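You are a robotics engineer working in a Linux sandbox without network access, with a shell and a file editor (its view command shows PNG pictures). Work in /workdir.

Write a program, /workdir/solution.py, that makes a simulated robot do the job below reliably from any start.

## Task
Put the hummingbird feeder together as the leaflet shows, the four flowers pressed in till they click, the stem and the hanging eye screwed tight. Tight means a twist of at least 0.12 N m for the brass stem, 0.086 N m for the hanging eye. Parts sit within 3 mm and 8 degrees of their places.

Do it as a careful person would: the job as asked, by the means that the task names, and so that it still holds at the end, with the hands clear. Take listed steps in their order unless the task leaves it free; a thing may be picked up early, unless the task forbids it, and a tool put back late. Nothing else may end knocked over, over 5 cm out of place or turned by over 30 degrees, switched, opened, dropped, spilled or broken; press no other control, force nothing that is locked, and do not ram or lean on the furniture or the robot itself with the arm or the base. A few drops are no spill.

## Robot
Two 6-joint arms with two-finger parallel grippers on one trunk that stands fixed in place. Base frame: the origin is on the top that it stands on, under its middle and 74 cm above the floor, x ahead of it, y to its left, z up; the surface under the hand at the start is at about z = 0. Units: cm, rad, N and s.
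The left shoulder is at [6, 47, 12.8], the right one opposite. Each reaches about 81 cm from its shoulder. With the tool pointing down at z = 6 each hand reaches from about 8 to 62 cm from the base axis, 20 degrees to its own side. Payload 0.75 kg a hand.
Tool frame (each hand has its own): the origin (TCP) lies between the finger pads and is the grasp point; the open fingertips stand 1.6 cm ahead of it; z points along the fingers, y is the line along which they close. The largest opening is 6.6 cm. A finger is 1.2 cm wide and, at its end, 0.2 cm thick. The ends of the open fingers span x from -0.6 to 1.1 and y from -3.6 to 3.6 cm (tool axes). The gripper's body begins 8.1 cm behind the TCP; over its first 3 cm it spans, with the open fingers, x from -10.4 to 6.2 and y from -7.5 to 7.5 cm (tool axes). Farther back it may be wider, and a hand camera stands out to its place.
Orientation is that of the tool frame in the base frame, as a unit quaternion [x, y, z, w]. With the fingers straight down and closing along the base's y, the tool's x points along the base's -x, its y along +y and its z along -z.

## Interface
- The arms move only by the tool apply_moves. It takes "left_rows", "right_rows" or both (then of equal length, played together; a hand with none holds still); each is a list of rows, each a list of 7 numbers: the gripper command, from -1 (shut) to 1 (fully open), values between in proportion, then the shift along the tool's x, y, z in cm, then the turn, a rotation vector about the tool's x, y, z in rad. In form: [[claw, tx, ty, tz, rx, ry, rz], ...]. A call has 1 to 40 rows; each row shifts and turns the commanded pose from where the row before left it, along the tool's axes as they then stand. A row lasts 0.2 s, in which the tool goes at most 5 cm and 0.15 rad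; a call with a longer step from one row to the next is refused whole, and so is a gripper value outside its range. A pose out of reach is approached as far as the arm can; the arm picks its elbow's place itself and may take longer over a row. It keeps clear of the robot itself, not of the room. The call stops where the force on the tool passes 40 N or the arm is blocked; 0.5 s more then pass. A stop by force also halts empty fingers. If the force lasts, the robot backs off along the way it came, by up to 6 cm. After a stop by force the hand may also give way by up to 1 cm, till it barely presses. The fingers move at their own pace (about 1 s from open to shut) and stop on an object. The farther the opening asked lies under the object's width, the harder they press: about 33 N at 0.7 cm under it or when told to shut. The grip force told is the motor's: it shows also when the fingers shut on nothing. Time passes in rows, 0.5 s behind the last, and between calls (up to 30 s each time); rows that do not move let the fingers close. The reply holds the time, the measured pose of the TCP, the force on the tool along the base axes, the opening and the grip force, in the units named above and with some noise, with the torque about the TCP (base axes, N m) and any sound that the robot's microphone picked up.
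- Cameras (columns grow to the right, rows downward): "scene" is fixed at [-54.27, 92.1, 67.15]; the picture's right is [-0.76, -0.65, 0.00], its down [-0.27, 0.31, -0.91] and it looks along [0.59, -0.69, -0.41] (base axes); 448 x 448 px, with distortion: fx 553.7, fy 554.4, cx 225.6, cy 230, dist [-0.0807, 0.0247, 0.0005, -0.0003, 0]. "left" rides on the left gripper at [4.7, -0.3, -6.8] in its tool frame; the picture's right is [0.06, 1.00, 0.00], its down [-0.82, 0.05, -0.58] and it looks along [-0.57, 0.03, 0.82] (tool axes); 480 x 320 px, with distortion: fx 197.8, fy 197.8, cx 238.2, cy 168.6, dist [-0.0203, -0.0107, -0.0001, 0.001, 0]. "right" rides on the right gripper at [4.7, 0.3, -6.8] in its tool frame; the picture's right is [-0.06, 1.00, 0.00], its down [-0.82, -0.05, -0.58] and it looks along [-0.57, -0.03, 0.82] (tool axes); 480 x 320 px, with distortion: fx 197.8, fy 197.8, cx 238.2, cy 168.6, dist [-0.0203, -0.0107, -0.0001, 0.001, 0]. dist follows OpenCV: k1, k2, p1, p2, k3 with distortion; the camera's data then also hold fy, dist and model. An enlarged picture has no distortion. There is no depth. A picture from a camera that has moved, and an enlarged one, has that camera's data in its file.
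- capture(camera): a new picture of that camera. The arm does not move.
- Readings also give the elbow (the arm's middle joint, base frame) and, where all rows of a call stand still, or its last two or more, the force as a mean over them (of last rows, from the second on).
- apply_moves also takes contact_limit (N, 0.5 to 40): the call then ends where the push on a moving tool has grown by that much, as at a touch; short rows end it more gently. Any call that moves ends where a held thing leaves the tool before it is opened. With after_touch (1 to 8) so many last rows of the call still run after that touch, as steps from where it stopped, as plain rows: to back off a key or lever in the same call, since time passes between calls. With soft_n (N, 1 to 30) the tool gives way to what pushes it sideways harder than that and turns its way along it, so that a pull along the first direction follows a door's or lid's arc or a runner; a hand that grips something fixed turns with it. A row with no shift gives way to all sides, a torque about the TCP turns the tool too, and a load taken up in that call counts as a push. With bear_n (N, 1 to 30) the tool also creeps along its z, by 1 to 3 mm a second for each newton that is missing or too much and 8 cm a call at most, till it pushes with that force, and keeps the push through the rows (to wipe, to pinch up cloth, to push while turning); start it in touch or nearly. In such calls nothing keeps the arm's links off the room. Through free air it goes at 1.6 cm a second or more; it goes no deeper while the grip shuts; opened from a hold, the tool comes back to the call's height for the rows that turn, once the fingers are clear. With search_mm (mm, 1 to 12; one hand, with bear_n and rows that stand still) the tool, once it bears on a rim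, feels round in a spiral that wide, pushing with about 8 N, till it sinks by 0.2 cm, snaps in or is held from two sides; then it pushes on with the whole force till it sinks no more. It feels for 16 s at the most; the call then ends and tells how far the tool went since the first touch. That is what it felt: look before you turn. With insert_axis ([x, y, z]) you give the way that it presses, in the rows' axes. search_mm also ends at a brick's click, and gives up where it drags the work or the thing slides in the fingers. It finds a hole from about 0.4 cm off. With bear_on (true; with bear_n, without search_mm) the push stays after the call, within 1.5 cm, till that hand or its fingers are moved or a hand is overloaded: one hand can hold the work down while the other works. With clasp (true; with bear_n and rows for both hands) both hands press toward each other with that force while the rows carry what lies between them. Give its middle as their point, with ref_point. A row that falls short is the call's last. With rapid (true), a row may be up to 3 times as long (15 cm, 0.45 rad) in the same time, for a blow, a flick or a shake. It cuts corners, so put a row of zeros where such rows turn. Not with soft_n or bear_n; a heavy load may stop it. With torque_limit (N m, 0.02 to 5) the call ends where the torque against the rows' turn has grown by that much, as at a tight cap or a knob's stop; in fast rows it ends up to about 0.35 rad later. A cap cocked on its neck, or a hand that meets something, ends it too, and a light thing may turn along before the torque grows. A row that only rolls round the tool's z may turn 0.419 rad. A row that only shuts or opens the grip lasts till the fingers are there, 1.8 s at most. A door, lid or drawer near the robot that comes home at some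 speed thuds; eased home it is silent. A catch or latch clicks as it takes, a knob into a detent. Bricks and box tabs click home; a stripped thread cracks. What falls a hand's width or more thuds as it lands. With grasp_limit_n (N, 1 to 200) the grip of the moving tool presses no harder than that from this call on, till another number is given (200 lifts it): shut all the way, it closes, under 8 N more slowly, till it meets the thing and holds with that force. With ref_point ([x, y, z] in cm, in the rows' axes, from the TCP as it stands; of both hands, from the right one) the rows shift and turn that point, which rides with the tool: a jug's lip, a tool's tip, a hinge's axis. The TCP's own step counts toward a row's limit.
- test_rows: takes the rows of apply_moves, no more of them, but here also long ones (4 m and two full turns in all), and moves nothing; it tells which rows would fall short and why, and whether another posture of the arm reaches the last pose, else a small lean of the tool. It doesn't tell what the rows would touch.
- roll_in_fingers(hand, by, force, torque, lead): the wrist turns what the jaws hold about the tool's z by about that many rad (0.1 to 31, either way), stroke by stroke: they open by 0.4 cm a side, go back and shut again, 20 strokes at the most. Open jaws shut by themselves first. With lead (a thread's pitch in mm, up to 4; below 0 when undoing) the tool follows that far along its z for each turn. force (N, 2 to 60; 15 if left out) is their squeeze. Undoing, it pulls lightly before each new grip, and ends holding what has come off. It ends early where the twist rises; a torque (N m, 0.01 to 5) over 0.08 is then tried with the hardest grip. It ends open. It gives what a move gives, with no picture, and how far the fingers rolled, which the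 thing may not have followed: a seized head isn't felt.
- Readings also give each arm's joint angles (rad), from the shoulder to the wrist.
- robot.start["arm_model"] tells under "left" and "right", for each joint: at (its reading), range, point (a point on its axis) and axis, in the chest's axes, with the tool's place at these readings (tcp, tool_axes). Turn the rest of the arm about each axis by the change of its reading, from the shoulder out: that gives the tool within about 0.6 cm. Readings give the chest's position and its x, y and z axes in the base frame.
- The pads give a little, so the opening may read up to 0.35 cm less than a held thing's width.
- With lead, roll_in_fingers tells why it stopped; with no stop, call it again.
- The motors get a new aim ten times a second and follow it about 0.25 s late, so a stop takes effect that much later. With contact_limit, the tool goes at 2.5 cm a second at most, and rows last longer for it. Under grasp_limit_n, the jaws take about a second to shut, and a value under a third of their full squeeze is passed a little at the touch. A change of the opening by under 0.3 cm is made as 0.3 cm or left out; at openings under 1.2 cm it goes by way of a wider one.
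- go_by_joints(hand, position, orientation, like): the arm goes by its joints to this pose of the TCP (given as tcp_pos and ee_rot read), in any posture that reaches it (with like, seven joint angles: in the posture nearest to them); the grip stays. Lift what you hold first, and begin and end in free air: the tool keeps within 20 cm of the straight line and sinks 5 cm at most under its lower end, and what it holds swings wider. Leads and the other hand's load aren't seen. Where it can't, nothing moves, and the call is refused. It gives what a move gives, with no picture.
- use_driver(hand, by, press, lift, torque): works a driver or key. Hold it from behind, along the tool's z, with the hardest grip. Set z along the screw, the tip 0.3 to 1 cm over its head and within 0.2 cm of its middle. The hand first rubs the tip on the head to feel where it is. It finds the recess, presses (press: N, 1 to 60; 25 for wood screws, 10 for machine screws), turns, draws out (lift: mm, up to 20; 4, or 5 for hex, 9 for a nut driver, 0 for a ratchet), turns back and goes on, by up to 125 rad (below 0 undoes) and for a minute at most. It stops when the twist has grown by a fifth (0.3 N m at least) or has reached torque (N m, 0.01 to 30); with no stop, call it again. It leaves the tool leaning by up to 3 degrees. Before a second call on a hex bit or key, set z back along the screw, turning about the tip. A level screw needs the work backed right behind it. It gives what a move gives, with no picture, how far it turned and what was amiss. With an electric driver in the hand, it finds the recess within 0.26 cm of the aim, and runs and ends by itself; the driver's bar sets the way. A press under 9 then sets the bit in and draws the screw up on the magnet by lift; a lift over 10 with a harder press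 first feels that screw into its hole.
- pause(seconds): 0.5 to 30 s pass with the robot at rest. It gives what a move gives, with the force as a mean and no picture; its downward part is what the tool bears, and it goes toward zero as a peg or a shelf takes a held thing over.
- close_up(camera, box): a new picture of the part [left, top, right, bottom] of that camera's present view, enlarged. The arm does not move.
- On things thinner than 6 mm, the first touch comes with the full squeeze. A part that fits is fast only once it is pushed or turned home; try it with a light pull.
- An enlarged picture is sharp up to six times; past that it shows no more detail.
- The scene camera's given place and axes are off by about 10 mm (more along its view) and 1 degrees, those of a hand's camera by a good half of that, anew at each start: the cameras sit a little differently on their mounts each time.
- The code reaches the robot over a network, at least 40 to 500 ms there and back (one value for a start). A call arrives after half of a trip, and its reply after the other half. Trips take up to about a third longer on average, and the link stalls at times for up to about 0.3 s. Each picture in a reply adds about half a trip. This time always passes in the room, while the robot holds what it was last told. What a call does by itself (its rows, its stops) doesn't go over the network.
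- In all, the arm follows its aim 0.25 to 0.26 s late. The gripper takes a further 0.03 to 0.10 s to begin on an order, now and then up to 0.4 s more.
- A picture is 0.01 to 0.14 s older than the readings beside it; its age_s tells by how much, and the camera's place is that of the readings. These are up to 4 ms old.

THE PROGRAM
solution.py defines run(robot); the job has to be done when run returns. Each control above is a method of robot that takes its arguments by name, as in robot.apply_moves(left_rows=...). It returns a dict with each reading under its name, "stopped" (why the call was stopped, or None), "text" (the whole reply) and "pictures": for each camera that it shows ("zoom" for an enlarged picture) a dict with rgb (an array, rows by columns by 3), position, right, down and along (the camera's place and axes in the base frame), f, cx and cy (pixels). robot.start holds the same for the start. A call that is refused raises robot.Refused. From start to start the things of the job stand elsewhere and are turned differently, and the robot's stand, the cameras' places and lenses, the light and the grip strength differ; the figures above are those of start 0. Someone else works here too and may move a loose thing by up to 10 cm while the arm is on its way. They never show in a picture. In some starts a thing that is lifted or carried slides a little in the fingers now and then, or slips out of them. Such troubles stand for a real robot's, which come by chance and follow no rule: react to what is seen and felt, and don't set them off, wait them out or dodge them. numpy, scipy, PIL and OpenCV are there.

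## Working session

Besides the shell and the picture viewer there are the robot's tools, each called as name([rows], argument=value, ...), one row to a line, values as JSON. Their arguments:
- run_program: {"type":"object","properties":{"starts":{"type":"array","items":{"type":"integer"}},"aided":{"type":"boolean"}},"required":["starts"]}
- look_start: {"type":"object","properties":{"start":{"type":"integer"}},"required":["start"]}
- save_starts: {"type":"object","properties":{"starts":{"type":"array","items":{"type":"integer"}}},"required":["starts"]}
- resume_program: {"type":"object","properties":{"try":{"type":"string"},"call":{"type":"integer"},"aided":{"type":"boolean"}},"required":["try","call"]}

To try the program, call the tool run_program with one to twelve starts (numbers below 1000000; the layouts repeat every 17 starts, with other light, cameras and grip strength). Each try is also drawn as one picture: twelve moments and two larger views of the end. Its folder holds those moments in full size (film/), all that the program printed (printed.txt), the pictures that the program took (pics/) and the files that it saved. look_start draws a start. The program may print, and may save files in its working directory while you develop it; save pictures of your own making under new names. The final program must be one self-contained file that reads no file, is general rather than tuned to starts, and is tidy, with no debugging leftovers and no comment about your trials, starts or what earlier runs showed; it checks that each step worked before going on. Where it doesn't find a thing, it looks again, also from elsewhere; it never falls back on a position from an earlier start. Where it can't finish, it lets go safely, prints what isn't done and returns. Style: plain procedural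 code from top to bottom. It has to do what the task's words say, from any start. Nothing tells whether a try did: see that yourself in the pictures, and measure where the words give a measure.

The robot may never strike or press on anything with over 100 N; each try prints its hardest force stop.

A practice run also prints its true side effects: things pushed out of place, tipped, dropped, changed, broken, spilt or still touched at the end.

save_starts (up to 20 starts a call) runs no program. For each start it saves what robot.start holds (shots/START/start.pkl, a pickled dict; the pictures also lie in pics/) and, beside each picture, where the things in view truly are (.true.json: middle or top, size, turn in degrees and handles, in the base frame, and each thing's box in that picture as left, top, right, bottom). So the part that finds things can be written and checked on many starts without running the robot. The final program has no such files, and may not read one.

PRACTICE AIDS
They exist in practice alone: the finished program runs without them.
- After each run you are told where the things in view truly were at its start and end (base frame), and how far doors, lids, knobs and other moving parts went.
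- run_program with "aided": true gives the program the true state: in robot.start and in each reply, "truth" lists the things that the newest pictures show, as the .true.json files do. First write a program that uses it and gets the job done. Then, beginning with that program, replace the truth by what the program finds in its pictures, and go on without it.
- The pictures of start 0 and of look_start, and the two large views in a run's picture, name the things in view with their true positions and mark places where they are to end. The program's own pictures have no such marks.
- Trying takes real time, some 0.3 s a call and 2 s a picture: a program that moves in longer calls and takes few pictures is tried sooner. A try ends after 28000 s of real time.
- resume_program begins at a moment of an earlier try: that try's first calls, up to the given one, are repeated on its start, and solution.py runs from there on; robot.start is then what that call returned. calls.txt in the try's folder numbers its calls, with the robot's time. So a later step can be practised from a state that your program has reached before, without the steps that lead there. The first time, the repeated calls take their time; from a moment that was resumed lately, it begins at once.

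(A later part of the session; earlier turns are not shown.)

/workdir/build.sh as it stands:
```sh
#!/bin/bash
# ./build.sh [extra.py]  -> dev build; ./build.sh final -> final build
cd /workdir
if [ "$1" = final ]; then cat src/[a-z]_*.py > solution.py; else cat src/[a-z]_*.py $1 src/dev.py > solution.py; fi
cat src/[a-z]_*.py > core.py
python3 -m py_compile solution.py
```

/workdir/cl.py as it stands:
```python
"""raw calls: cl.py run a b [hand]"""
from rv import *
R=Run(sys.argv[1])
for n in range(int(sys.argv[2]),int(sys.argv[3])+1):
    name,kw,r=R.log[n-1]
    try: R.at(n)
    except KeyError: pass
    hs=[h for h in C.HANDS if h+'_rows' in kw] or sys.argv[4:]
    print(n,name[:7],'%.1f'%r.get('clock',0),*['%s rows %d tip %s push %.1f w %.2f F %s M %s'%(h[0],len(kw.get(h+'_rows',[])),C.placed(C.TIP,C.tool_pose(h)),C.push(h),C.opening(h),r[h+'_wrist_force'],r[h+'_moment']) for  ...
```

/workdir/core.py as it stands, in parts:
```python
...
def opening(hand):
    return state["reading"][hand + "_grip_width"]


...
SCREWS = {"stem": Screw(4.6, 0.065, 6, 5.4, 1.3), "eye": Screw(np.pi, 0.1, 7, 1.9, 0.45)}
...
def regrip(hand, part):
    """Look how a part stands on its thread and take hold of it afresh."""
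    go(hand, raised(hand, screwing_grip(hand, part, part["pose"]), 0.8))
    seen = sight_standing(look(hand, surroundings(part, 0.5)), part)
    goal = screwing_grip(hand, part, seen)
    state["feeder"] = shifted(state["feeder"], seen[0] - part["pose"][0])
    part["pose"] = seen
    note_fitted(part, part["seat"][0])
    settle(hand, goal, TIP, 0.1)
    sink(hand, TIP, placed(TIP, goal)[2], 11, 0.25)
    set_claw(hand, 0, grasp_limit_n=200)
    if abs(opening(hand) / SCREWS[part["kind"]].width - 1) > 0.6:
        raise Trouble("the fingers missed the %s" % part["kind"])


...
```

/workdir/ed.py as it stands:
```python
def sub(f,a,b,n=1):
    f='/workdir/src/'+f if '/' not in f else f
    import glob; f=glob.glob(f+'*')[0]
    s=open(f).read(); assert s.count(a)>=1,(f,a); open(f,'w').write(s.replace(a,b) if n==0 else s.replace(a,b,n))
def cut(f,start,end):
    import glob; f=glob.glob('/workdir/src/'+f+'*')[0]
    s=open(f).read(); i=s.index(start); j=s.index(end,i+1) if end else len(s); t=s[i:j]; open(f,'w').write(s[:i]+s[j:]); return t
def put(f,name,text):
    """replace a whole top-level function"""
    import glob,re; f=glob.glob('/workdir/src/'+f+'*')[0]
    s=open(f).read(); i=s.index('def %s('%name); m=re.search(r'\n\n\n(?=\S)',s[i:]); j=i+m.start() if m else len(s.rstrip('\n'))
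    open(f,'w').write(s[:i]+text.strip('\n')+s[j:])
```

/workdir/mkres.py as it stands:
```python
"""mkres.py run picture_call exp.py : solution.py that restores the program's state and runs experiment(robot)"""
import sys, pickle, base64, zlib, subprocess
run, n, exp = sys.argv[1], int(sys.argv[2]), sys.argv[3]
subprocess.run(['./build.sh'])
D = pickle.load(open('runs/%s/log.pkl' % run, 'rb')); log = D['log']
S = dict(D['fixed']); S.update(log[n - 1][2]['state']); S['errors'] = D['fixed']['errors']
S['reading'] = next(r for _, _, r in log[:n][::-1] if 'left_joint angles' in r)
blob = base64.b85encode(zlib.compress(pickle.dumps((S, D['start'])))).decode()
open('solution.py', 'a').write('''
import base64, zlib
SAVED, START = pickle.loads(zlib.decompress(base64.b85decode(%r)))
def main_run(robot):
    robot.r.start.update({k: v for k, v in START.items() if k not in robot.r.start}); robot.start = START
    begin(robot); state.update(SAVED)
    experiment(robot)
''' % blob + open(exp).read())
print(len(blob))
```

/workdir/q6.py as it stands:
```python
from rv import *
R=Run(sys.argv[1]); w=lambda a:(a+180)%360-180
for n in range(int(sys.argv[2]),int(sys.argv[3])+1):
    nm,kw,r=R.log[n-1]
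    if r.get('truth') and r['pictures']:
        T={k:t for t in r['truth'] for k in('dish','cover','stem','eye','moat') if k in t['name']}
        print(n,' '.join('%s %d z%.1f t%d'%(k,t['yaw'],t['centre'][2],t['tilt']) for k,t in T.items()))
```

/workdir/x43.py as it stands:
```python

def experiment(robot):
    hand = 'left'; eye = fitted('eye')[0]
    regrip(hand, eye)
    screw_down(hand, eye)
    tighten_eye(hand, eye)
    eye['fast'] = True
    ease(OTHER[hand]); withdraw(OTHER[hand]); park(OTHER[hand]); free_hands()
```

```bash
cd /workdir && python3 - <<'E'
from ed import *
sub('j','if abs(opening(hand) / SCREWS[part["kind"]].width - 1) > 0.6:','if not 0.07 < opening(hand) < SCREWS[part["kind"]].width + 0.8:')
E
python3 mkres.py 035_start15 1145 x43.py; cat src/i_handling.py
```

```text
19909


# ---------------------------------------------------------------- picking up and putting down

# Where a part is gripped along its axis, how deep between the fingers, its width there, the opening to come with
# and that for tight spots, the greatest squeeze, and by how much the fingers may be out of line with its axis.
Grip = namedtuple("Grip", "along depth width wide narrow squeeze skew")
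GRIPS = {"dish": Grip(3.6, 1.2, 1.75, 4.4, 3.0, 200, 0.46), "cover": Grip(2.2, 0.8, 3.4, 5.6, 4.6, 200, 0.31),
         "flower": Grip(1.8, 0.5, 2.7, 4.8, 3.8, 200, 0.48), "stem": Grip(6.6, 1.2, 1.3, 4.0, 2.4, 200, 0.08),
         "moat": Grip(1.6, 0.9, 5.33, 6.6, 6.2, 15, 0.31), "eye": Grip(0.9, 0.55, 1.8, 4.0, 2.8, 200, 0.08)}
TILTS = np.array([-0.66, -0.55, -0.45, -0.3, -0.15, 0, 0.15, 0.3, 0.45, 0.6, 0.75, 0.87])
YAWS = np.arange(24) * np.pi / 12
TIP, PAD = np.array([0.3, 0, 1.55]), np.array([0.3, 0, 0])
RIGHTS_ITSELF = 0.36  # a part let go at less than this tilt comes to stand
WORK_REACH = 54.0


def grip_poses(kind, pose, yaw, tilt):
    """Tool poses that grip a part, with the fingertips clear of what it lies on."""
    rot = tilted(yaw, tilt)
    along = 4.5 if kind == "stem" and tipped(pose) > 0.5 else GRIPS[kind].along
    tip = placed(along * UP, pose) + GRIPS[kind].depth * rot[..., 2]
    tip[..., 2] = np.maximum(tip[..., 2], placed(skin(kind), pose)[:, 2].min() + 0.3 + 0.55 * abs(np.sin(tilt)))
    return tip - rot @ TIP, rot


def best_grip(kind, pose, around, hovering=None):
    """The grip that holds a part ready for its seat, or else one to set it down in a better way."""
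    axis = pose[1][:, 2]
    if 0.25 < tipped(pose) < 2.9:
        yaws = bearing(axis) + np.array([0, np.pi])
    else:
        yaws = bearing(pose[1][:, 0]) + np.pi / 8 * np.array([-1, 1, 7, 9]) if kind == "eye" else YAWS
    yaws, tilts = (each.ravel() for each in np.meshgrid(yaws, TILTS))
    skew = wrapped(np.arctan2(heading(yaws) @ axis, axis[2]) + tilts)
    righting = np.clip(skew, TILTS[0], TILTS[-1])
    left = abs(skew - righting)
    gains = left < (1.75 if tipped(pose) > 2.5 else RIGHTS_ITSELF)
    pos, rot = grip_poses(kind, pose, yaws, tilts)
    grips = []
    for hand in HANDS:
        ready = (abs(skew) <= GRIPS[kind].skew) & (reach_of(hand, state["site"]) < WORK_REACH)
        extra = np.where(ready, 8 * skew ** 2, np.where(gains, 8 + 4 * left, 18) + tilts ** 2)
        extra += 0.3 * np.sin(yaws - bearing(pose[0] - state["shoulder"][hand])) ** 2
        if hand == hovering:
            extra += 0.7 * np.linalg.norm(turn_between(tool_pose(hand)[1], rot), axis=1) - 1.5
        for width, risk in ((GRIPS[kind].wide, 0), (GRIPS[kind].narrow, 2)):
            cost = effort(hand, pos, rot, width, around) + extra + risk
            best = cost.argmin()
            grips.append({"cost": cost[best], "hand": hand, "yaw": yaws[best], "tilt": tilts[best], "opening": width,
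                          "ready": ready[best], "putting tilt": np.where(gains, righting, tilts)[best]})
    return min(grips, key=lambda grip: grip["cost"])


def grip_cost(part):
    return best_grip(part["kind"], part["pose"], obstacles(skip=part))["cost"]


def identify(hand, part):
    """Look down at a part and note how it lies."""
    views = look(hand, surroundings(part, 2.0))
    score, pose = recognise(part["kind"], centre(part), views[:1], 2.6)
    if score < LIKELY:
        raise Trouble("the %s is not where it was" % part["kind"])
    part["pose"] = grounded(part["kind"], pose)


def sight_standing(views, part):
    """Where these pictures show a part that is not held and whose pose is nearly known."""
    poses = spun(part["pose"], part["kind"]) if tipped(part["pose"]) < 0.25 else [part["pose"]]
    pose, share = locate(single(part["kind"]), poses, views[:1], 0.8, [0.5, 0.5, 0.2], [0.03, 0.03, 0.1])
    if share < 0.3:
        raise Trouble("the %s is not where it was" % part["kind"])
    return pose


def surprise(part, pose):
    """How unlikely it is that a held part has come to this pose: it may slide down or swing, but hardly stray sideways."""
    tool = tool_pose(part["hand"])
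    before, pads = compose(tool, part["held"]), placed(TIP, tool)
    moved = placed(placed(pads, inverse(before)), pose) - pads
    swing, spin = np.linalg.norm(pose[1] - before[1], axis=0)[[2, 0]]
    return np.minimum([2 * moved[2] ** 2, 3 * moved[:2] @ moved[:2], 3 * swing ** 2, spin ** 2], [0.08, 0.3, 0.08, 0.1]).sum()


def sight_held(view, part, also=()):
    """Note how a part sits in the fingers, where it may have slid or, but for the eye, swung; returns its pose."""
    kind, tool = part["kind"], tool_pose(part["hand"])
    model, before, give = single(kind), compose(tool, part["held"]), 0.015 if kind == "eye" else 0.05
    poses = [shifted(before, -slide * UP) for slide in np.arange(-0.8, 4.5 if kind == "stem" else 1.6, 0.2)] + list(also)
    if kind != "eye":
        swings = [(TIP - rot @ TIP, rot) for rot in about(1, np.arange(-8, 9) * 0.04)]
        poses += [compose(tool, compose(swing, part["held"])) for swing in swings] + spun(before, kind)
    found = sorted(search(model, poses, view, 0.6, tool[1][:, 2]), key=lambda each: surprise(part, each[1]) - each[0])
    fits = [fit(model, pose, [view], [0.3, 0.15, 0.2], [give, give, 0.15], tool[1]) for _, pose in found[:6]]
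    pose, share = max(fits, key=lambda each: each[1] + search(model, [each[0]], view, 0)[0][0] - 2 * surprise(part, each[0]))
    if share < 0.3:
        raise Trouble("the %s is not to be seen in the fingers" % kind)
    part["held"] = compose(inverse(tool), pose)
    return pose


def check_grip(part):
    if abs(opening(part["hand"]) - GRIPS[part["kind"]].width) > 0.6:
        raise Trouble("the fingers do not hold the %s as they should" % part["kind"])


def look_from_above(hand, part, grip_pose):
    park(OTHER[hand])
    set_claw(hand, GRIPS[part["kind"]].wide)
    travel(hand, lifted(hand, grip_pose, part_points(part)[:, 2].max() + 3.5 - placed(TIP, grip_pose)[2]))
    identify(hand, part)


def best_push(part, hands):
    """The hand, and its poses at both ends, for the push that best brings a part into the open."""
    around, points, options = obstacles(skip=part), part_points(part)[::5], []
    middle = np.append(placed(GRIPS[part["kind"]].along * UP, part["pose"])[:2], points[:, 2].min() + 0.6)
    for yaw in YAWS:
        way, rots = heading(yaw), tilted(yaw + np.arange(4) * np.pi / 2, 0.0)
        room = [min(gaps(around, points + by * way).min(), 2.5) for by in (2, 3, 4)]
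        tips = np.linspace(middle + (((points - middle) @ way).min() - 1.2) * way, middle + 3 * way, 4)
        for hand in hands:
            cost = sum(effort(hand, tip - rots @ TIP, rots, 0, around) for tip in tips) / 4 + [0.5, 0, 0.5, 0] - sum(room)
            rot = rots[cost.argmin()]
            options.append((cost.min(), hand, (tips[0] - rot @ TIP, rot), (tips[-1] - rot @ TIP, rot)))
    cost, *best = min(options, key=lambda option: option[0])
    if not np.isfinite(cost):
        raise Trouble("no hand can get at the %s" % part["kind"])
    return best


def nudge(part):
    """Push a part that is too hemmed in for a grip into the open, with shut fingers."""
    hand, start, _ = best_push(part, HANDS)
    look_from_above(hand, part, (centre(part) - start[1] @ TIP, start[1]))
    if np.isfinite(grip_cost(part)):
        return
    _, start, end = best_push(part, [hand])
    set_claw(hand, 0)
    travel(hand, lifted(hand, start, 3))
    land(hand, start, TIP, 2.0, step=0.3)
    go(hand, end, 0.5)
    withdraw(hand)
    part["pose"] = shifted(part["pose"], 4 * unit(end[0] - start[0]))


def hover(part):
    """Bring a hand above a part, set for the best grip on it as the close view shows it; returns that grip."""
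    kind, hand, looked_from = part["kind"], None, None
    for _ in range(7):
        grip = best_grip(kind, part["pose"], obstacles(skip=part), hand)
        goal = grip_poses(kind, part["pose"], grip["yaw"], grip["tilt"])
        if not np.isfinite(grip["cost"]):
            nudge(part)
            hand = None
        elif grip["hand"] == hand and np.linalg.norm(placed(-5 * UP, goal) - placed(-5 * UP, looked_from)) < 2 \
                and np.linalg.norm(turn_between(goal[1], looked_from[1])) < 0.4:
            return grip
        else:
            hand, looked_from = grip["hand"], goal
            look_from_above(hand, part, goal)
    raise Trouble("the pictures disagree on how the %s lies" % kind)


def grasp(part, grip):
    """Close the hovering hand on a part."""
    kind, hand = part["kind"], grip["hand"]
    go(hand, raised(hand, grip_poses(kind, part["pose"], grip["yaw"], grip["tilt"]), 2.5))
    seen = sight_standing(look(hand, surroundings(part, 0.5)), part)
    goal = grip_poses(kind, seen, grip["yaw"], grip["tilt"])
    if grip["opening"] != GRIPS[kind].wide:
        set_claw(hand, grip["opening"])
    settle(hand, goal, TIP, 0.1)
    if not sink(hand, TIP, placed(TIP, goal)[2], 11, 0.5) and placed(TIP, tool_pose(hand))[2] > placed(TIP, goal)[2] + 0.5:
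        raise Trouble("the fingers came down on something beside the %s" % kind)
    ease(hand)
    set_claw(hand, 0, grasp_limit_n=GRIPS[kind].squeeze)
    part.update({"hand": hand, "putting tilt": grip["putting tilt"]})
    check_grip(part)
    held = compose(inverse(tool_pose(hand)), seen)
    part["held"] = shifted(held, [0, -placed(GRIPS[kind].along * UP, held)[1], 0])


def lift(part):
    """Lift a gripped part and look at it; False if it has slipped or slid far, and is then set straight back."""
    hand, held, stood = part["hand"], part["held"], part["pose"]
    start, slide = tool_pose(hand), 0.0
    try:
        go(hand, raised(hand, start, 2.5))
        both = np.vstack([surroundings(part, 0.5), placed(skin(part["kind"]), stood)])
        seen = sight_held(look(hand, both)[0], part, [compose(start, held)])
        slide = compose(tool_pose(hand), held)[0][2] - seen[0][2]
        check_grip(part)
        if slide < GRIPS[part["kind"]].depth + 0.2:
            return True
        print("The %s has slipped by %.1f cm." % (part["kind"], slide))
    except Trouble as trouble:
        print("While lifting:", trouble)
    if opening(hand) > 0.3:
        sink(hand, TIP, placed(TIP, start)[2] + max(slide - 0.3, 0), 9, 0.3)
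    let_go(hand, part)
    part["pose"] = stood
    return False


def take(part):
    """Pick up a part; returns the hand and whether it holds the part ready for its seat."""
    for _ in range(4):
        grip = hover(part)
        grasp(part, grip)
        if lift(part):
            return grip["hand"], grip["ready"] and abs(skew_of(part)) < GRIPS[part["kind"]].skew + 0.1
    raise Trouble("the %s keeps slipping from the fingers" % part["kind"])


def skew_of(part):
    """The tilt of the tool at which the held part is upright."""
    axis = part["held"][1][:, 2]
    return np.arctan2(-axis[0], -axis[2])


def let_go(hand, part):
    """Open the fingers and draw them back from a part that has been set down."""
    ease(hand)
    part["pose"] = compose(tool_pose(hand), part.pop("held"))
    set_claw(hand, GRIPS[part["kind"]].wide)
    withdraw(hand)


def withdraw(hand):
    pos, rot = tool_pose(hand)
    go(hand, lifted(hand, (pos - 4 * abs(rot[2, 0]) * rot[:, 2], rot), 4))


def lying_after(kind, pose):
    """How a part comes to rest when it is let go in this pose."""
    tilts = [tilt for tilt in REST_TILTS[kind] if 0 < tilt < 3]
    tilt = np.pi if tipped(pose) > 2.5 else tilts[0] if tilts and tipped(pose) > RIGHTS_ITSELF else 0
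    rot = about(2, bearing(pose[1][:, 2]) + np.pi / 2) @ about(0, tilt) if tilt else about(2, bearing(pose[1][:, 0]))
    return resting(kind, middle_of(single(kind), pose), rot, 0)


def put_down(hand, part, spots):
    """Set the held part down on the best of these spots, turned so that it is easy to take again."""
    kind, (foot, held_rot), around = part["kind"], part["held"], obstacles(hand)
    tilt = skew_of(part) if abs(skew_of(part) - part["putting tilt"]) < 0.35 else part["putting tilt"]
    options = []
    for rot in tilted(YAWS, np.clip(tilt, TILTS[0], TILTS[-1])):
        pos = spots + resting(kind, np.zeros(3), rot @ held_rot, 0)[0] - rot @ foot
        pos[:, 2] = np.maximum(pos[:, 2], 0.4 - (np.vstack(finger_points(GRIPS[kind].wide)) @ rot[2]).min())
        cost = effort(hand, pos, np.broadcast_to(rot, (len(pos), 3, 3)), GRIPS[kind].wide, around)
        cost += 0.03 * np.linalg.norm(pos - tool_pose(hand)[0], axis=1) + 0.002 * (reach_of(hand, spots) - 38) ** 2
        if reach_of(hand, state["site"]) >= WORK_REACH:
            cost += np.maximum(reach_of(OTHER[hand], spots) - 52, 0)
        options += [(cost[i], (pos[i], rot)) for i in np.argsort(cost)[:4] if np.isfinite(cost[i])]
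    if not options:
        raise Trouble("there is no room to set the %s down" % kind)
    if tipped(compose(options[0][1], part["held"])) > RIGHTS_ITSELF:
        options = [(cost + best_grip(kind, lying_after(kind, compose(goal, part["held"])), around)["cost"], goal)
                   for cost, goal in options]
    goal = min(options, key=lambda option: option[0])[1]
    travel(hand, lifted(hand, goal, 4))
    go(hand, raised(hand, goal, 2.0))
    settle(hand, goal, TIP, 0.3)
    sink(hand, TIP, placed(TIP, goal)[2] - 1.2, 9, 0.3)
    let_go(hand, part)
    part["pose"] = lying_after(kind, part["pose"])


def put_aside(hand, part):
    """Set the held part down on open table, away from where the feeder is built."""
    size = max(RADIUS[part["kind"]], LENGTH[part["kind"]] / 2)
    room = distance_transform_edt((height_map() < 0) & state["table"] & ~on_block(PLAN), sampling=PLAN_CELL)[::10, ::10]
    spots = np.pad(PLAN[::10, ::10], ((0, 0), (0, 0), (0, 1)))
    room = np.minimum(room, np.linalg.norm(spots - state["site"], axis=2) - RADIUS["cover"])
    room[(reach_of(hand, spots) > 56) | (reach_of(hand, spots) < 20) | (spots[..., 0] < 3)] = 0
    put_down(hand, part, spots[room > max(min(room.max() - 2, size + 4), size + 1)])


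def loose(kind):
    return [part for part in state["parts"] if part["kind"] == kind and "seat" not in part]


def fetch(kind):
    """Get a part of this kind into a hand, ready for its seat; it is turned over on the table as often as that takes."""
    if not loose(kind):
        raise Trouble("no %s is to be seen" % kind)
    part = min(loose(kind), key=grip_cost)
    for _ in range(6):
        hand, ready = take(part)
        if ready:
            return hand, part
        put_aside(hand, part)
    raise Trouble("the %s does not come to lie so that it can be fitted" % kind)
```

resume_program(try="035_start15", call=1145, aided=true)

```text
start 15: the program ran to its end; ended at 1803 s after 86 calls; force stops 0; side effects: none; picture: runs/045_start15/film.png
truly, at the start (base frame, cm): nectar dish middle [32.2, 6.5, 3.0], turned -84.0 degrees; feeder cover middle [24.5, 30.3, 1.4], turned 146.0 degrees; ant moat middle [45.0, -20.5, 1.0], turned 124.0 degrees; feeder flower middle [7.1, -18.1, 1.1], turned -81.0 degrees; feeder flower middle [33.0, -5.9, 1.1], turned 166.0 degrees; feeder flower middle [45.1, -1.4, 1.1], turned -83.0 degrees; feeder flower middle [10.5, -5.1, 1.1], turned -167.0 degrees; brass stem middle [29.3, -16.5, 7.3], turned 90.0 degrees; hanging eye middle [18.9, 6.6, 0.7], turned 105.0 degrees; small drying block middle [26.5, -20.5, 1.3], turned -90.0 degrees; feeder leaflet middle [61.2, -4.6, 13.3], turned -87.0 degrees
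truly, at the end (base frame, cm): nectar dish middle [22.3, 0.7, 3.0], turned -38.0 degrees; feeder cover middle [22.2, 0.6, 3.4], turned 179.0 degrees; ant moat middle [22.3, 0.6, 14.3], turned -148.0 degrees; feeder flower middle [22.2, -4.1, 3.4], turned -66.0 degrees; feeder flower middle [17.5, 0.7, 3.4], turned 16.0 degrees; feeder flower middle [26.9, 0.6, 3.4], turned -46.0 degrees; feeder flower middle [22.3, 5.3, 3.4], turned 87.0 degrees; brass stem middle [22.3, 0.7, 10.5], turned -165.0 degrees; hanging eye middle [22.3, 0.7, 17.5], turned 137.0 degrees; small drying block middle [26.6, -20.4, 1.3], turned -90.0 degrees
86 calls 86 real 204 cpu 2 clock 1803.4
```

```bash
cd /workdir && python3 cl.py 045_start15 56 86 | cut -c1-130; python3 q6.py 045_start15 1 86 | tail -12; cat src/z_run.py src/h_room.py
```

```text
56 apply_m 1752.7 l rows 2 tip [22.12  1.11 17.88] push 0.3 w 4.01 F [0.1, 2.0, 0.6] M [0.24, 0.18, 0.0] 
57 apply_m 1753.8 l rows 2 tip [22.13  1.06 17.83] push 3.2 w 4.01 F [1.0, -2.8, 4.3] M [0.33, 0.17, -0.01] 
58 apply_m 1754.8 l rows 2 tip [22.14  1.08 17.75] push -1.5 w 4.01 F [-3.6, 11.1, -3.5] M [-0.23, -0.04, 0.01] 
59 apply_m 1755.8 l rows 2 tip [22.15  1.1  17.28] push -4.4 w 4.01 F [-6.0, 17.7, -7.5] M [-0.38, -0.1, 0.02] 
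60 apply_m 1756.9 l rows 2 tip [22.12  1.08 17.19] push -1.7 w 4.01 F [-4.9, 13.9, -3.5] M [-0.02, -0.01, -0.03] 
61 apply_m 1757.9 l rows 2 tip [22.12  1.05 17.17] push 2.2 w 4.01 F [-0.6, -0.4, 3.0] M [0.33, 0.17, -0.02] 
62 apply_m 1759.0 l rows 2 tip [22.14  0.98 17.14] push 4.3 w 4.01 F [1.7, -3.7, 5.6] M [0.36, 0.16, -0.01] 
63 apply_m 1760.0 l rows 2 tip [22.15  1.   17.  ] push -2.1 w 4.01 F [-3.4, 10.8, -3.9] M [-0.25, -0.02, 0.0] 
64 apply_m 1761.4 l rows 1 tip [22.17  1.03 16.97] push 3.1 w 0.41 F [-3.3, 11.4, 1.3] M [-0.19, -0.01, -0.04] 
65 apply_m 1762.2 l rows 1 tip [22.15  1.01 16.97] push 9.6 w 0.41 F [2.6, -6.1, 11.3] M [0.45, 0.14, -0.02] 
66 apply_m 1763.3 l rows 2 tip [22.15  1.02 16.96] push 5.3 w 0.41 F [-1.4, 2.2, 5.4] M [0.21, -0.05, 0.14] 
67 apply_m 1764.3 l rows 2 tip [22.16  1.   16.96] push 3.7 w 0.42 F [-7.3, 18.2, 0.7] M [-0.31, -0.17, 0.13] 
68 apply_m 1765.3 l rows 2 tip [22.17  1.01 16.96] push 6.0 w 0.42 F [-1.8, 2.5, 6.0] M [0.2, -0.06, 0.14] 
69 apply_m 1766.4 l rows 2 tip [22.19  1.   16.96] push 6.7 w 0.43 F [0.5, 1.4, 7.0] M [0.2, 0.08, 0.22] 
70 apply_m 1767.5 l rows 2 tip [22.2   0.99 16.95] push 4.9 w 0.43 F [0.5, 2.9, 5.5] M [0.38, 0.26, 0.18] 
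71 apply_m 1768.6 l rows 2 tip [22.21  0.99 16.94] push 1.3 w 0.43 F [-4.4, 13.4, 0.1] M [0.17, 0.15, 0.18] 
72 apply_m 1769.6 l rows 2 tip [22.22  0.98 16.94] push 7.8 w 0.43 F [1.4, 0.5, 8.3] M [0.26, 0.06, 0.23] 
73 apply_m 1770.6 l rows 2 tip [22.27  0.98 16.92] push 7.5 w 0.44 F [0.8, -0.2, 8.1] M [0.23, 0.1, 0.19] 
74 apply_m 1771.7 l rows 2 tip [22.29  0.97 16.93] push 4.5 w 0.44 F [-2.8, 4.0, 4.3] M [0.19, -0.09, 0.28] 
75 apply_m 1772.9 l rows 1 tip [22.17  0.86 16.83] push 2.2 w 4.04 F [-1.2, 1.9, 2.3] M [0.15, 0.12, -0.01] 
76 apply_m 1774.4 l rows 4 tip [22.12  0.96 20.48] push -4.9 w 4.04 F [-5.8, 19.9, -9.5] M [-0.36, -0.02, -0.02] 
77 apply_m 1775.2 r rows 1 tip [18.61 -2.44  3.26] push 11.3 w 0.00 F [1.8, 3.3, 10.3] M [0.28, 0.11, 0.28] 
78 apply_m 1776.3 r rows 1 tip [18.56 -2.48  3.26] push 10.9 w 0.00 F [0.8, 5.3, 9.9] M [0.12, -0.02, -0.04] 
79 apply_m 1777.1 r rows 1 tip [18.54 -2.52  3.26] push 5.8 w 0.00 F [2.0, 6.1, 4.4] M [0.16, -0.05, 0.12] 
80 apply_m 1779.0 r rows 6 tip [17.52 -4.35  9.11] push -6.9 w 0.00 F [2.5, 1.3, -7.7] M [0.24, 0.24, 0.21] 
81 apply_m 1788.0 r rows 40 tip [ 27.69 -19.76   4.75] push 0.2 w 0.00 F [-5.2, -4.3, 0.4] M [0.25, -0.26, 0.12] 
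82 apply_m 1792.8 r rows 21 tip [ 32.48 -38.13  23.17] push -7.0 w 0.00 F [1.7, 0.4, -7.5] M [0.07, -0.35, 0.0] 
83 apply_m 1794.5 r rows 1 tip [ 32.49 -38.11  23.19] push -5.2 w 6.60 F [2.5, 2.1, -5.0] M [0.02, -0.32, -0.01] 
84 apply_m 1795.9 l rows 3 tip [22.    1.03 22.62] push -6.0 w 4.04 F [-7.3, 21.0, -11.9] M [-0.36, -0.11, 0.03] 
85 apply_m 1802.2 l rows 28 tip [31.95 38.31 23.71] push -0.0 w 4.04 F [9.4, -5.2, 5.1] M [0.09, 0.1, 0.05] 
86 apply_m 1803.4 l rows 1 tip [31.95 38.35 23.7 ] push -0.9 w 6.60 F [7.1, -4.2, 2.4] M [0.06, -0.08, 0.02] 
2 cover -178 z3.5 t0 moat -122 z14.3 t0 stem -139 z10.5 t0 eye 177 z17.5 t0
3 cover -178 z3.5 t0 moat -122 z14.3 t0 stem -139 z10.5 t0 eye 177 z17.5 t0
23 cover -179 z3.5 t0 moat -131 z14.3 t0 stem -149 z10.5 t0 eye 160 z17.5 t0
24 cover -179 z3.5 t0 moat -131 z14.3 t0 stem -149 z10.5 t0 eye 160 z17.5 t0
51 cover -179 z3.4 t0 moat -135 z14.3 t0 stem -153 z10.5 t0 eye 156 z17.5 t0
52 cover -179 z3.5 t0 moat -135 z14.3 t0 stem -153 z10.5 t0 eye 156 z17.5 t0


# ---------------------------------------------------------------- the job

STEPS = {"dish": set_dish, "cover": fit_cover, "flower": fit_flower, "stem": partial(fit_screw, "stem"), "moat": fit_moat,
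         "eye": partial(fit_screw, "eye")}
MOST_SETBACKS = 12


def begin(robot):
    start = robot.start
    state.clear()
    state.update(robot=robot, reading=start, wood={}, tips={}, heard=[], parts=[], setbacks=0,
                 errors={hand: np.zeros(12) for hand in HANDS}, claw=dict.fromkeys(HANDS, FULL_OPENING),
                 trail={hand: -JOG / 4 for hand in HANDS})
    state["shoulder"] = {hand: np.add(start["arm_model"][hand]["point"][1], start["chest position"]) for hand in HANDS}
    state["aim"] = {hand: read_pose(hand) for hand in HANDS}


def fly(hand, goal):
    follow(hand, sweep(hand, joints(hand), joints_for(hand, *goal)))


def survey():
    """Pictures of the whole table from both hands; after each setback they are taken from other places."""
    views, shift = [], 1.2 * (heading(0.0) - heading(2.4 * state["setbacks"]))
    for hand in HANDS:
        fly(hand, park_pose(hand))
    for hand in HANDS:
        for pose in SURVEY:
            fly(hand, shifted(survey_pose(hand, *pose), shift))
            views.append(capture(hand))
        fly(hand, park_pose(hand))
    return views


def free_hands():
    """Set down what the hands hold and take them out of the way."""
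    for hand in HANDS:
        part = load_of(hand)
        if part and opening(hand) < 0.3:
            part.pop("held")
        elif not part:
            ease(hand)
            if opening(hand) > 0.3 > state["claw"][hand]:
                set_claw(hand, opening(hand) + 1.5)
        if tool_pose(hand)[0][2] < 22:
            withdraw(hand)
    for hand in HANDS:
        if load_of(hand):
            park(OTHER[hand])
            with suppress(Trouble):
                sight_held(capture(hand), load_of(hand))
            put_aside(hand, load_of(hand))
    for hand in sorted(HANDS, key=lambda hand: -tool_pose(hand)[0][2]):
        park(hand)
        set_claw(hand, FULL_OPENING)


def still_seated(part, views):
    views = best_views(views, centre(part), RADIUS[part["kind"]] + 1, 4)
    return locate(single(part["kind"]), spun(part["pose"], part["kind"], 0.2), views, 1.0, 0.4, [0.03, 0.03, 0.2])[1] > 0.35


def look_around():
    """Find the block, the feeder and the parts anew."""
    views = survey()
    plan = plan_view(views)[0]
    state["block"] = find_block(plan)
    covers = likely_spots(plan, "cover")
    if covers and fitted("cover"):
        state["parts"] = fitted()
        note_feeder((covers[0], state["feeder"][1]))
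        sight_feeder(best_views(views, covers[0], RADIUS["cover"], 1), 4)
        state["parts"] = [part for part in fitted() if part.get("fast") or still_seated(part, views)]
    else:
        state["parts"] = []
    for kind, needed in NEEDED.items():
        missing = needed - len(fitted(kind))
        if missing:
            state["parts"] += spot_parts(kind, views, plan_view(views, floor_map())[0], state["parts"])[:missing]


def undone():
    return [kind for kind in STEPS if sum(bool(part.get("fast")) for part in fitted(kind)) < NEEDED[kind]]


def run(robot):
    begin(robot)
    views = survey()
    calibrate(views)
    take_stock(views)
    in_order = True
    while undone() and state["setbacks"] < MOST_SETBACKS:
        try:
            if not in_order:
                free_hands()
                look_around()
            in_order = True
            STEPS[undone()[0]]()
        except (Trouble, robot.Refused) as trouble:
            print("Setback:", trouble)
            state["setbacks"] += 1
            in_order = False
    try:
        free_hands()
    except (Trouble, robot.Refused) as trouble:
        print("The hands are not clear:", trouble)
    print("Not done: " + ", ".join(undone()) if undone() else "The feeder is put together.")


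# ---------------------------------------------------------------- room to move

GAP_STEPS = np.array([0, 0.25, 0.5, 0.75, 1.0, 1.5, 2.0, 3.0, 4.0])
PEGS = np.array([[2.8, -4, 2.6], [2.8, 4, 2.6]])
# The gripper's rail, body, bracket and camera: opposite corners in the tool frame.
HAND_BOXES = [((-2.2, -7.5, -10), (2.2, 7.5, -7.6)), ((-4.2, -2.8, -22), (2.2, 2.8, -8)),
              ((-11.3, -2.5, -13.5), (-4, 2.5, -9)), ((2, -1, -9.4), (6.3, 1, -7.3))]
ELBOW_ROOM = 50.5  # how far to the side an elbow may go


def arm_points(hand, q, width, load=None):
    """Points of the hand, its load and the forearm's underside at joint readings q, and the gap each needs."""
    boxes = [np.stack(np.meshgrid(*[np.linspace(a, b, int((b - a) / 1.8) + 2) for a, b in zip(*box)]), axis=-1) for box in HAND_BOXES]
    points = np.vstack([*finger_points(width), *[box.reshape(-1, 3) for box in boxes]])
    if load:
        points = np.vstack([points, placed(skin(load["kind"])[::11], load["held"])])
    pos, rot, elbow = forward(hand, np.nan_to_num(q) + state["errors"][hand][:6])
    wrist = pos - WRIST_TO_TCP * rot[..., 2]
    forearm = np.linspace(wrist, elbow, 15, axis=-2) - 3 * UP
    need = np.concatenate([np.interp(points[:, 2], [-7, 1.55], [1.3, 0.3]), np.full(15, 2.5)])
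    return np.concatenate([points @ np.swapaxes(rot, -1, -2) + pos[..., None, :], forearm], axis=-2), need


def height_map(skip=None):
    """How high the fixtures, the block's pegs and all parts but one stand on the table."""
    heights = state["fixtures"].copy()
    clouds = [part_points(part) for part in state["parts"] if part is not skip and "held" not in part]
    points = np.vstack(clouds + [placed(circle(0.3, 0) + peg, state["block"]) for peg in PEGS])
    np.maximum.at(heights, plan_cells(points), points[:, 2])
    return np.float32(np.where(heights > 0, heights, -10))


def obstacles(hand=None, skip=None):
    """For each spot of the table the greatest height within each of GAP_STEPS, and, for a hand, the other arm."""
    heights, sizes = height_map(skip), 2 * np.round(GAP_STEPS[1:] / PLAN_CELL).astype(int) + 1
    relief = np.dstack([cv2.dilate(heights, cv2.getStructuringElement(cv2.MORPH_ELLIPSE, (size, size))) for size in sizes])
    other = OTHER.get(hand)
    return relief, other and KDTree(arm_points(other, joints(other), opening(other), load_of(other))[0])


def gaps(around, points):
    """How far these points are from the obstacles around and from the block."""
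    relief, other_arm = around
    gap = np.hypot(np.maximum(points[..., 2:] - relief[plan_cells(points)], 0), GAP_STEPS[:-1]).min(axis=-1)
    gap = np.minimum(gap, np.linalg.norm(np.maximum(abs(placed(points, inverse(state["block"]))) - BLOCK, 0), axis=-1))
    if other_arm:
        gap = np.minimum(gap, other_arm.query(points, distance_upper_bound=4.5)[0] - 0.5)
    return np.maximum(gap, 1e-3)


def strain(hand, q):
    """How near postures come to the joints' ends and to full stretch; infinite where they cannot be had."""
    q = np.nan_to_num(q)
    room = np.maximum(np.minimum(q - JOINT_LOW, JOINT_HIGH - q), 1e-3)
    cost = ((0.12 / room) ** 2).sum(axis=-1) + (0.4 / np.maximum(q[..., 2] - UPPER_ARM_BEND, 1e-3)) ** 2
    return np.where((cost < 12) & (abs(forward(hand, q)[2][..., 1]) < ELBOW_ROOM), cost, np.inf)


def effort(hand, pos, rot, width, around):
    """The cost of each of these tool poses, by strain and by lack of room; infinite where there is none.
    After a setback the costs are stirred, so that what has failed is not tried in just the same way again."""
    q = joints_for(hand, pos, rot)
    cost = strain(hand, q) + min(state["setbacks"], 2) * np.random.default_rng(state["setbacks"]).random(len(q))
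    able = np.isfinite(cost)
    if able.any():
        points, need = arm_points(hand, q[able], width)
        tight = need / gaps(around, points)
        free = (tight.max(axis=1) < 1.4) & (points[..., 2] > 0.6 * need).all(axis=1)
        cost[able] += np.where(free, 2 * tight.max(axis=1) ** 2 + 0.03 * (tight ** 4).sum(axis=1), np.inf)
    return cost


def cheapest(hand, pos, rot, width, extra=0.0, skip=None):
    cost = effort(hand, pos, rot, width, obstacles(hand, skip)) + extra
    if not np.isfinite(cost.min()):
        raise Trouble("the %s hand finds no room" % hand)
    return pos[cost.argmin()], rot[cost.argmin()]


def lifted(hand, pose, by):
    """A pose that much higher, leaning in or out as far as the arm needs to get there with ease."""
    pos, leans = pose[0] + max(by, 0) * UP, np.arange(-10, 11) * 0.08 * (by > 0)
    rots = turn(np.outer(leans, heading(joints_for(hand, *pose)[0] + np.pi / 2))) @ pose[1]
    return pos, rots[np.argmin(strain(hand, joints_for(hand, pos, rots)) + 10 * abs(leans) + (leans != 0))]


def load_of(hand):
    return next((part for part in state["parts"] if "held" in part and part["hand"] == hand), None)


def travel(hand, goal):
    """Go up, across and down to a pose; with a load, no higher than it takes to clear everything."""
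    start, around, ways = tool_pose(hand), obstacles(hand), []
    for detour in (False, True):
        for height in range(3, 34, 3):
            ends = [lifted(hand, pose, height - pose[0][2]) for pose in (start, goal)]
            stops = [joints_for(hand, *pose) for pose in ends]
            if detour:
                stops.insert(1, joints_for(hand, *survey_pose(hand, 28, 20, height, -0.8, 0, 0)))
            if np.isnan(stops).any():
                continue
            route = np.vstack([sweep(hand, a, b) for a, b in zip(stops, stops[1:])])
            points, need = arm_points(hand, route, opening(hand), load_of(hand))
            room = min((np.minimum(gaps(around, points), points[..., 2]) - need).min(), 1.5)
            if abs(forward(hand, route)[2][:, 1]).max() < ELBOW_ROOM + 1:
                ways.append((room - 0.01 * abs(height - (0 if load_of(hand) else 14)) - 0.3 * detour, ends, route))
    room, ends, route = max(ways, key=lambda way: way[0], default=(-9, None, None))
    if room < -1:
        raise Trouble("the %s arm finds no way" % hand)
    if ends[0][0][2] > start[0][2] + 0.5:
        go(hand, ends[0])
    follow(hand, route)
    if ends[1][0][2] > goal[0][2] + 0.5:
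        go(hand, goal)


def park_pose(hand):
    return survey_pose(hand, 33, 38, 25, 0, 0, 0)


def park(hand):
    if np.linalg.norm(tool_pose(hand)[0] - park_pose(hand)[0]) > 5:
        travel(hand, park_pose(hand))


def land(hand, goal, point, clear, limit=11, step=0.6, below=0.0):
    """From clear cm above, bring a point of the tool down on its goal; False if it meets something first."""
    go(hand, raised(hand, goal, clear))
    settle(hand, goal, point)
    return sink(hand, point, placed(point, goal)[2] - below, limit, step)


def ease(hand):
    """Take the push off what the hand rests on."""
    for _ in range(3):
        if push(hand) > 6:
            bear(hand, 2)


def press(hand, force):
    """Build up a downward push of about this many N on what the hand rests on."""
    for _ in range(9):
        if push(hand) < force - 1.5:
            bear(hand, force)
```

```bash
cd /workdir && ./build.sh && rm -rf src_old_046 && cp -r src src_old_046 && cp solution.py sol_046.py && cat src/dev.py
```

```text
# ================================================================ DEV ONLY
import pickle, time, traceback, copy, sys
np.set_printoptions(precision=2, suppress=True, linewidth=170)
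LOG = []; EVENTS = []; FIXED = {}
class Spy:
    def __init__(s, robot): s.r = robot; s.start = robot.start; s.Refused = robot.Refused; s.n = 0; s.truth = robot.start.get('truth')
    def __getattr__(s, name):
        def call(**kw):
            r = getattr(s.r, name)(**kw); s.n += 1
            if r.get('truth'): s.truth = r['truth']
            e = {k: v for k, v in r.items() if k not in ('pictures', 'text')}
            e['pictures'] = {c: dict(p, rgb=cv2.imencode('.jpg', p['rgb'][..., ::-1], [1, 97, cv2.IMWRITE_JPEG_SAMPLING_FACTOR, cv2.IMWRITE_JPEG_SAMPLING_FACTOR_444])[1]) for c, p in r.get('pictures', {}).items()}
            if e['pictures']: e['state'] = copy.deepcopy({k: state[k] for k in ('parts', 'feeder', 'site', 'claw', 'aim', 'trail', 'errors', 'block', 'setbacks') if k in state})
            heard = [l for l in r['text'].splitlines() if l.startswith('heard')]; e['heard'] = heard
            LOG.append((name, kw, e))
            if r.get('stopped'): say('stopped:', r['stopped'][:90])
            if heard: say(*heard)
            return r
        return call
DEPTH = [0]
TRACE = []; _print = print; MOST_SETBACKS = 6
def say(*a): TRACE.append(' '.join(map(str, ('%4d %5.0f %s' % (state['robot'].n, state['reading']['clock'], ' ' * DEPTH[0]),) + a)))
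def print(*a):
    say('PRINT', *a); _print(state['robot'].n, ' '.join(map(str, a))[:170])
def dev_truth(name, near=None):
    T = [t for t in (state['robot'].truth or []) if name in t['name'] and (name != 'feeder')]
    return sorted(T, key=lambda t: 0 if near is None else np.linalg.norm(t['centre'] - near))
def vs(kind, pose):
    c = middle_of(single(kind), pose); T = dev_truth(kind, c)
    return '%s %s t%.0f' % (kind, c, np.degrees(tipped(pose))) + (' | true t%d err %s' % (T[0]['tilt'], c - T[0]['centre']) if T else '')
LAST = {}
def trace(name, before=None, after=None):
    f = globals().get(name)
    if f is None: return
    def g(*a, **k):
        if before: say(name, before(*a, **k))
        DEPTH[0] += bool(before)
        try: r = f(*a, **k)
        finally: DEPTH[0] -= bool(before)
        LAST[name] = r
        if after:
            t = after(r, *a, **k)
            if t is not None: say(name + ':', t)
        if name in ('sight_held', 'sight_feeder', 'sight_standing', 'sight_across', 'aim'): EVENTS.append((state['robot'].n, name, copy.deepcopy(r), a[1]['kind'] if len(a) > 1 and isinstance(a[1], dict) else None))
        return r
    globals()[name] = g
def hand_state(h): return '%s tip %s push %.1f w %.2f' % (h[0].upper(), placed(TIP, tool_pose(h)), push(h), opening(h))
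for n in ('set_dish', 'fit_cover', 'set_flower', 'fit_screw', 'fit_moat', 'free_hands', 'look_around', 'tighten_stem', 'tighten_eye', 'hold_feeder', 'screw_down', 'press_flower'): trace(n, lambda *a: '=====')
for n in ('fit', 'locate', 'recognise', 'best_grip'): trace(n)
for n in ('take_stock', 'look_around'): trace(n, None, lambda r, *a: ' '.join('%s%.0f%s' % (p['kind'], np.degrees(tipped(p['pose'])), centre(p)[:2].round().astype(int)) for p in state['parts']))
trace('nudge', lambda p: p['kind']); trace('best_push', None, lambda r, *a: '%s %s %s' % (r[0], r[1][0], r[2][0]))
trace('choose_site', None, lambda r: r)
trace('take', lambda p: p['kind'], lambda r, p: '%s %s skew %.2f foot %s' % (hand_state(r[0]), r[1], skew_of(p), p['held'][0]))
trace('identify', None, lambda r, h, p: '%s %.2f %s  grip %s' % (h, LAST['recognise'][0], vs(p['kind'], LAST['recognise'][1]), {k: round(float(v), 2) for k, v in LAST['best_grip'].items() if k != 'hand'}))
trace('sight_across', None, lambda r, v, p: '%.2f %s' % (LAST['locate'][1], vs(p['kind'], r)))
trace('in_line', None, lambda r, p, h: '%s felt %.2f' % (r, h))
trace('swing_round', lambda h, p, y: '%.2f' % (y[0] - bearing(state['site'] - state['shoulder'][h])), lambda r, *a: r)
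trace('twist', None, lambda r, h: '%.2f %s other %.0f' % (r, hand_state(h), push(OTHER[h])))
trace('sight_standing', None, lambda r, v, p: '%.2f %s' % (LAST['locate'][1], vs(p['kind'], r)))
trace('sight_held', None, lambda r, v, p, *a: '%.2f %s  held %s ax %s' % (fit(single(p['kind']), r, [v], 0.01, 0.001)[1], vs(p['kind'], r), p['held'][0], p['held'][1][:2, 2]))
trace('sight_feeder', None, lambda r, v, *a: '%.2f %s lean %s' % (LAST['locate'][1], vs('cover', compose(r, (2.1 * UP, np.eye(3)))) if fitted('cover') else vs('dish', r), r[1][:2, 2]))
trace('put_down', lambda h, p, s: p['kind'], lambda r, h, p, s: vs(p['kind'], p['pose']))
trace('enter', lambda h, p, *a: p['kind'])
def aim_note(r, h, p, entry, viewer):
    tool = tool_pose(h); d = placed(p['held'][0], r) - placed(p['held'][0], tool); A = about(2, bearing(tool[1][:, 0])); t = ''
    T, F = dev_truth(p['kind'], placed(p['held'][0], tool)), dev_truth('cover' if fitted('cover') else 'dish')
    if T and F and p['kind'] != 'flower': t = 'true %s' % (np.append(np.subtract(F[0]['centre'], T[0]['centre'])[:2], entry[2] - T[0]['foot_top_z'][0]) @ A)
    elif T: t = 'true z %.2f' % (entry[2] - T[0]['foot_top_z'][0])
    return 'move %s %s' % (d @ A, t)
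trace('aim', None, aim_note)
trace('sink', None, lambda r, h, pt, z, *a: '%s gap %.2f %s' % (r, placed(pt, tool_pose(h))[2] - z, hand_state(h)))
trace('bear', None, lambda r, h, f: '%.0f %s' % (f, hand_state(h)) if push(h) > 19 and opening(h) < 0.5 else None)
trace('roll', None, lambda r, h, a, *b, **k: None if a < 0.1 else 'q5 %.2f Mz %.2f %s other %.0f' % (joints(h)[5], state['reading'][h + '_moment'][2], hand_state(h), push(OTHER[h])))
STEPS.update(dish=set_dish, cover=fit_cover, stem=partial(fit_screw, 'stem'), moat=fit_moat, eye=partial(fit_screw, 'eye'))
main_run = run
def run(robot):
    t0 = time.time()
    try:
        main_run(Spy(robot))
    except Exception:
        print(' > '.join('%s:%d' % (f.name, f.lineno) for f in traceback.extract_tb(sys.exc_info()[2]) if f.name != 'g'), repr(sys.exc_info()[1]))
    finally:
        st = {k: v for k, v in robot.start.items() if k != 'pictures'}
        pickle.dump(dict(start=st, log=LOG, events=EVENTS, fixed={k: state.get(k) for k in ('errors', 'wood', 'tips', 'table', 'fixtures', 'block')}), open('log.pkl', 'wb'))
        open('trace.txt', 'w').write('\n'.join(TRACE) + '\n')
        print('calls', len(LOG), 'real', round(time.time() - t0), 'cpu', round(time.process_time()), 'clock', state['reading']['clock'])
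```

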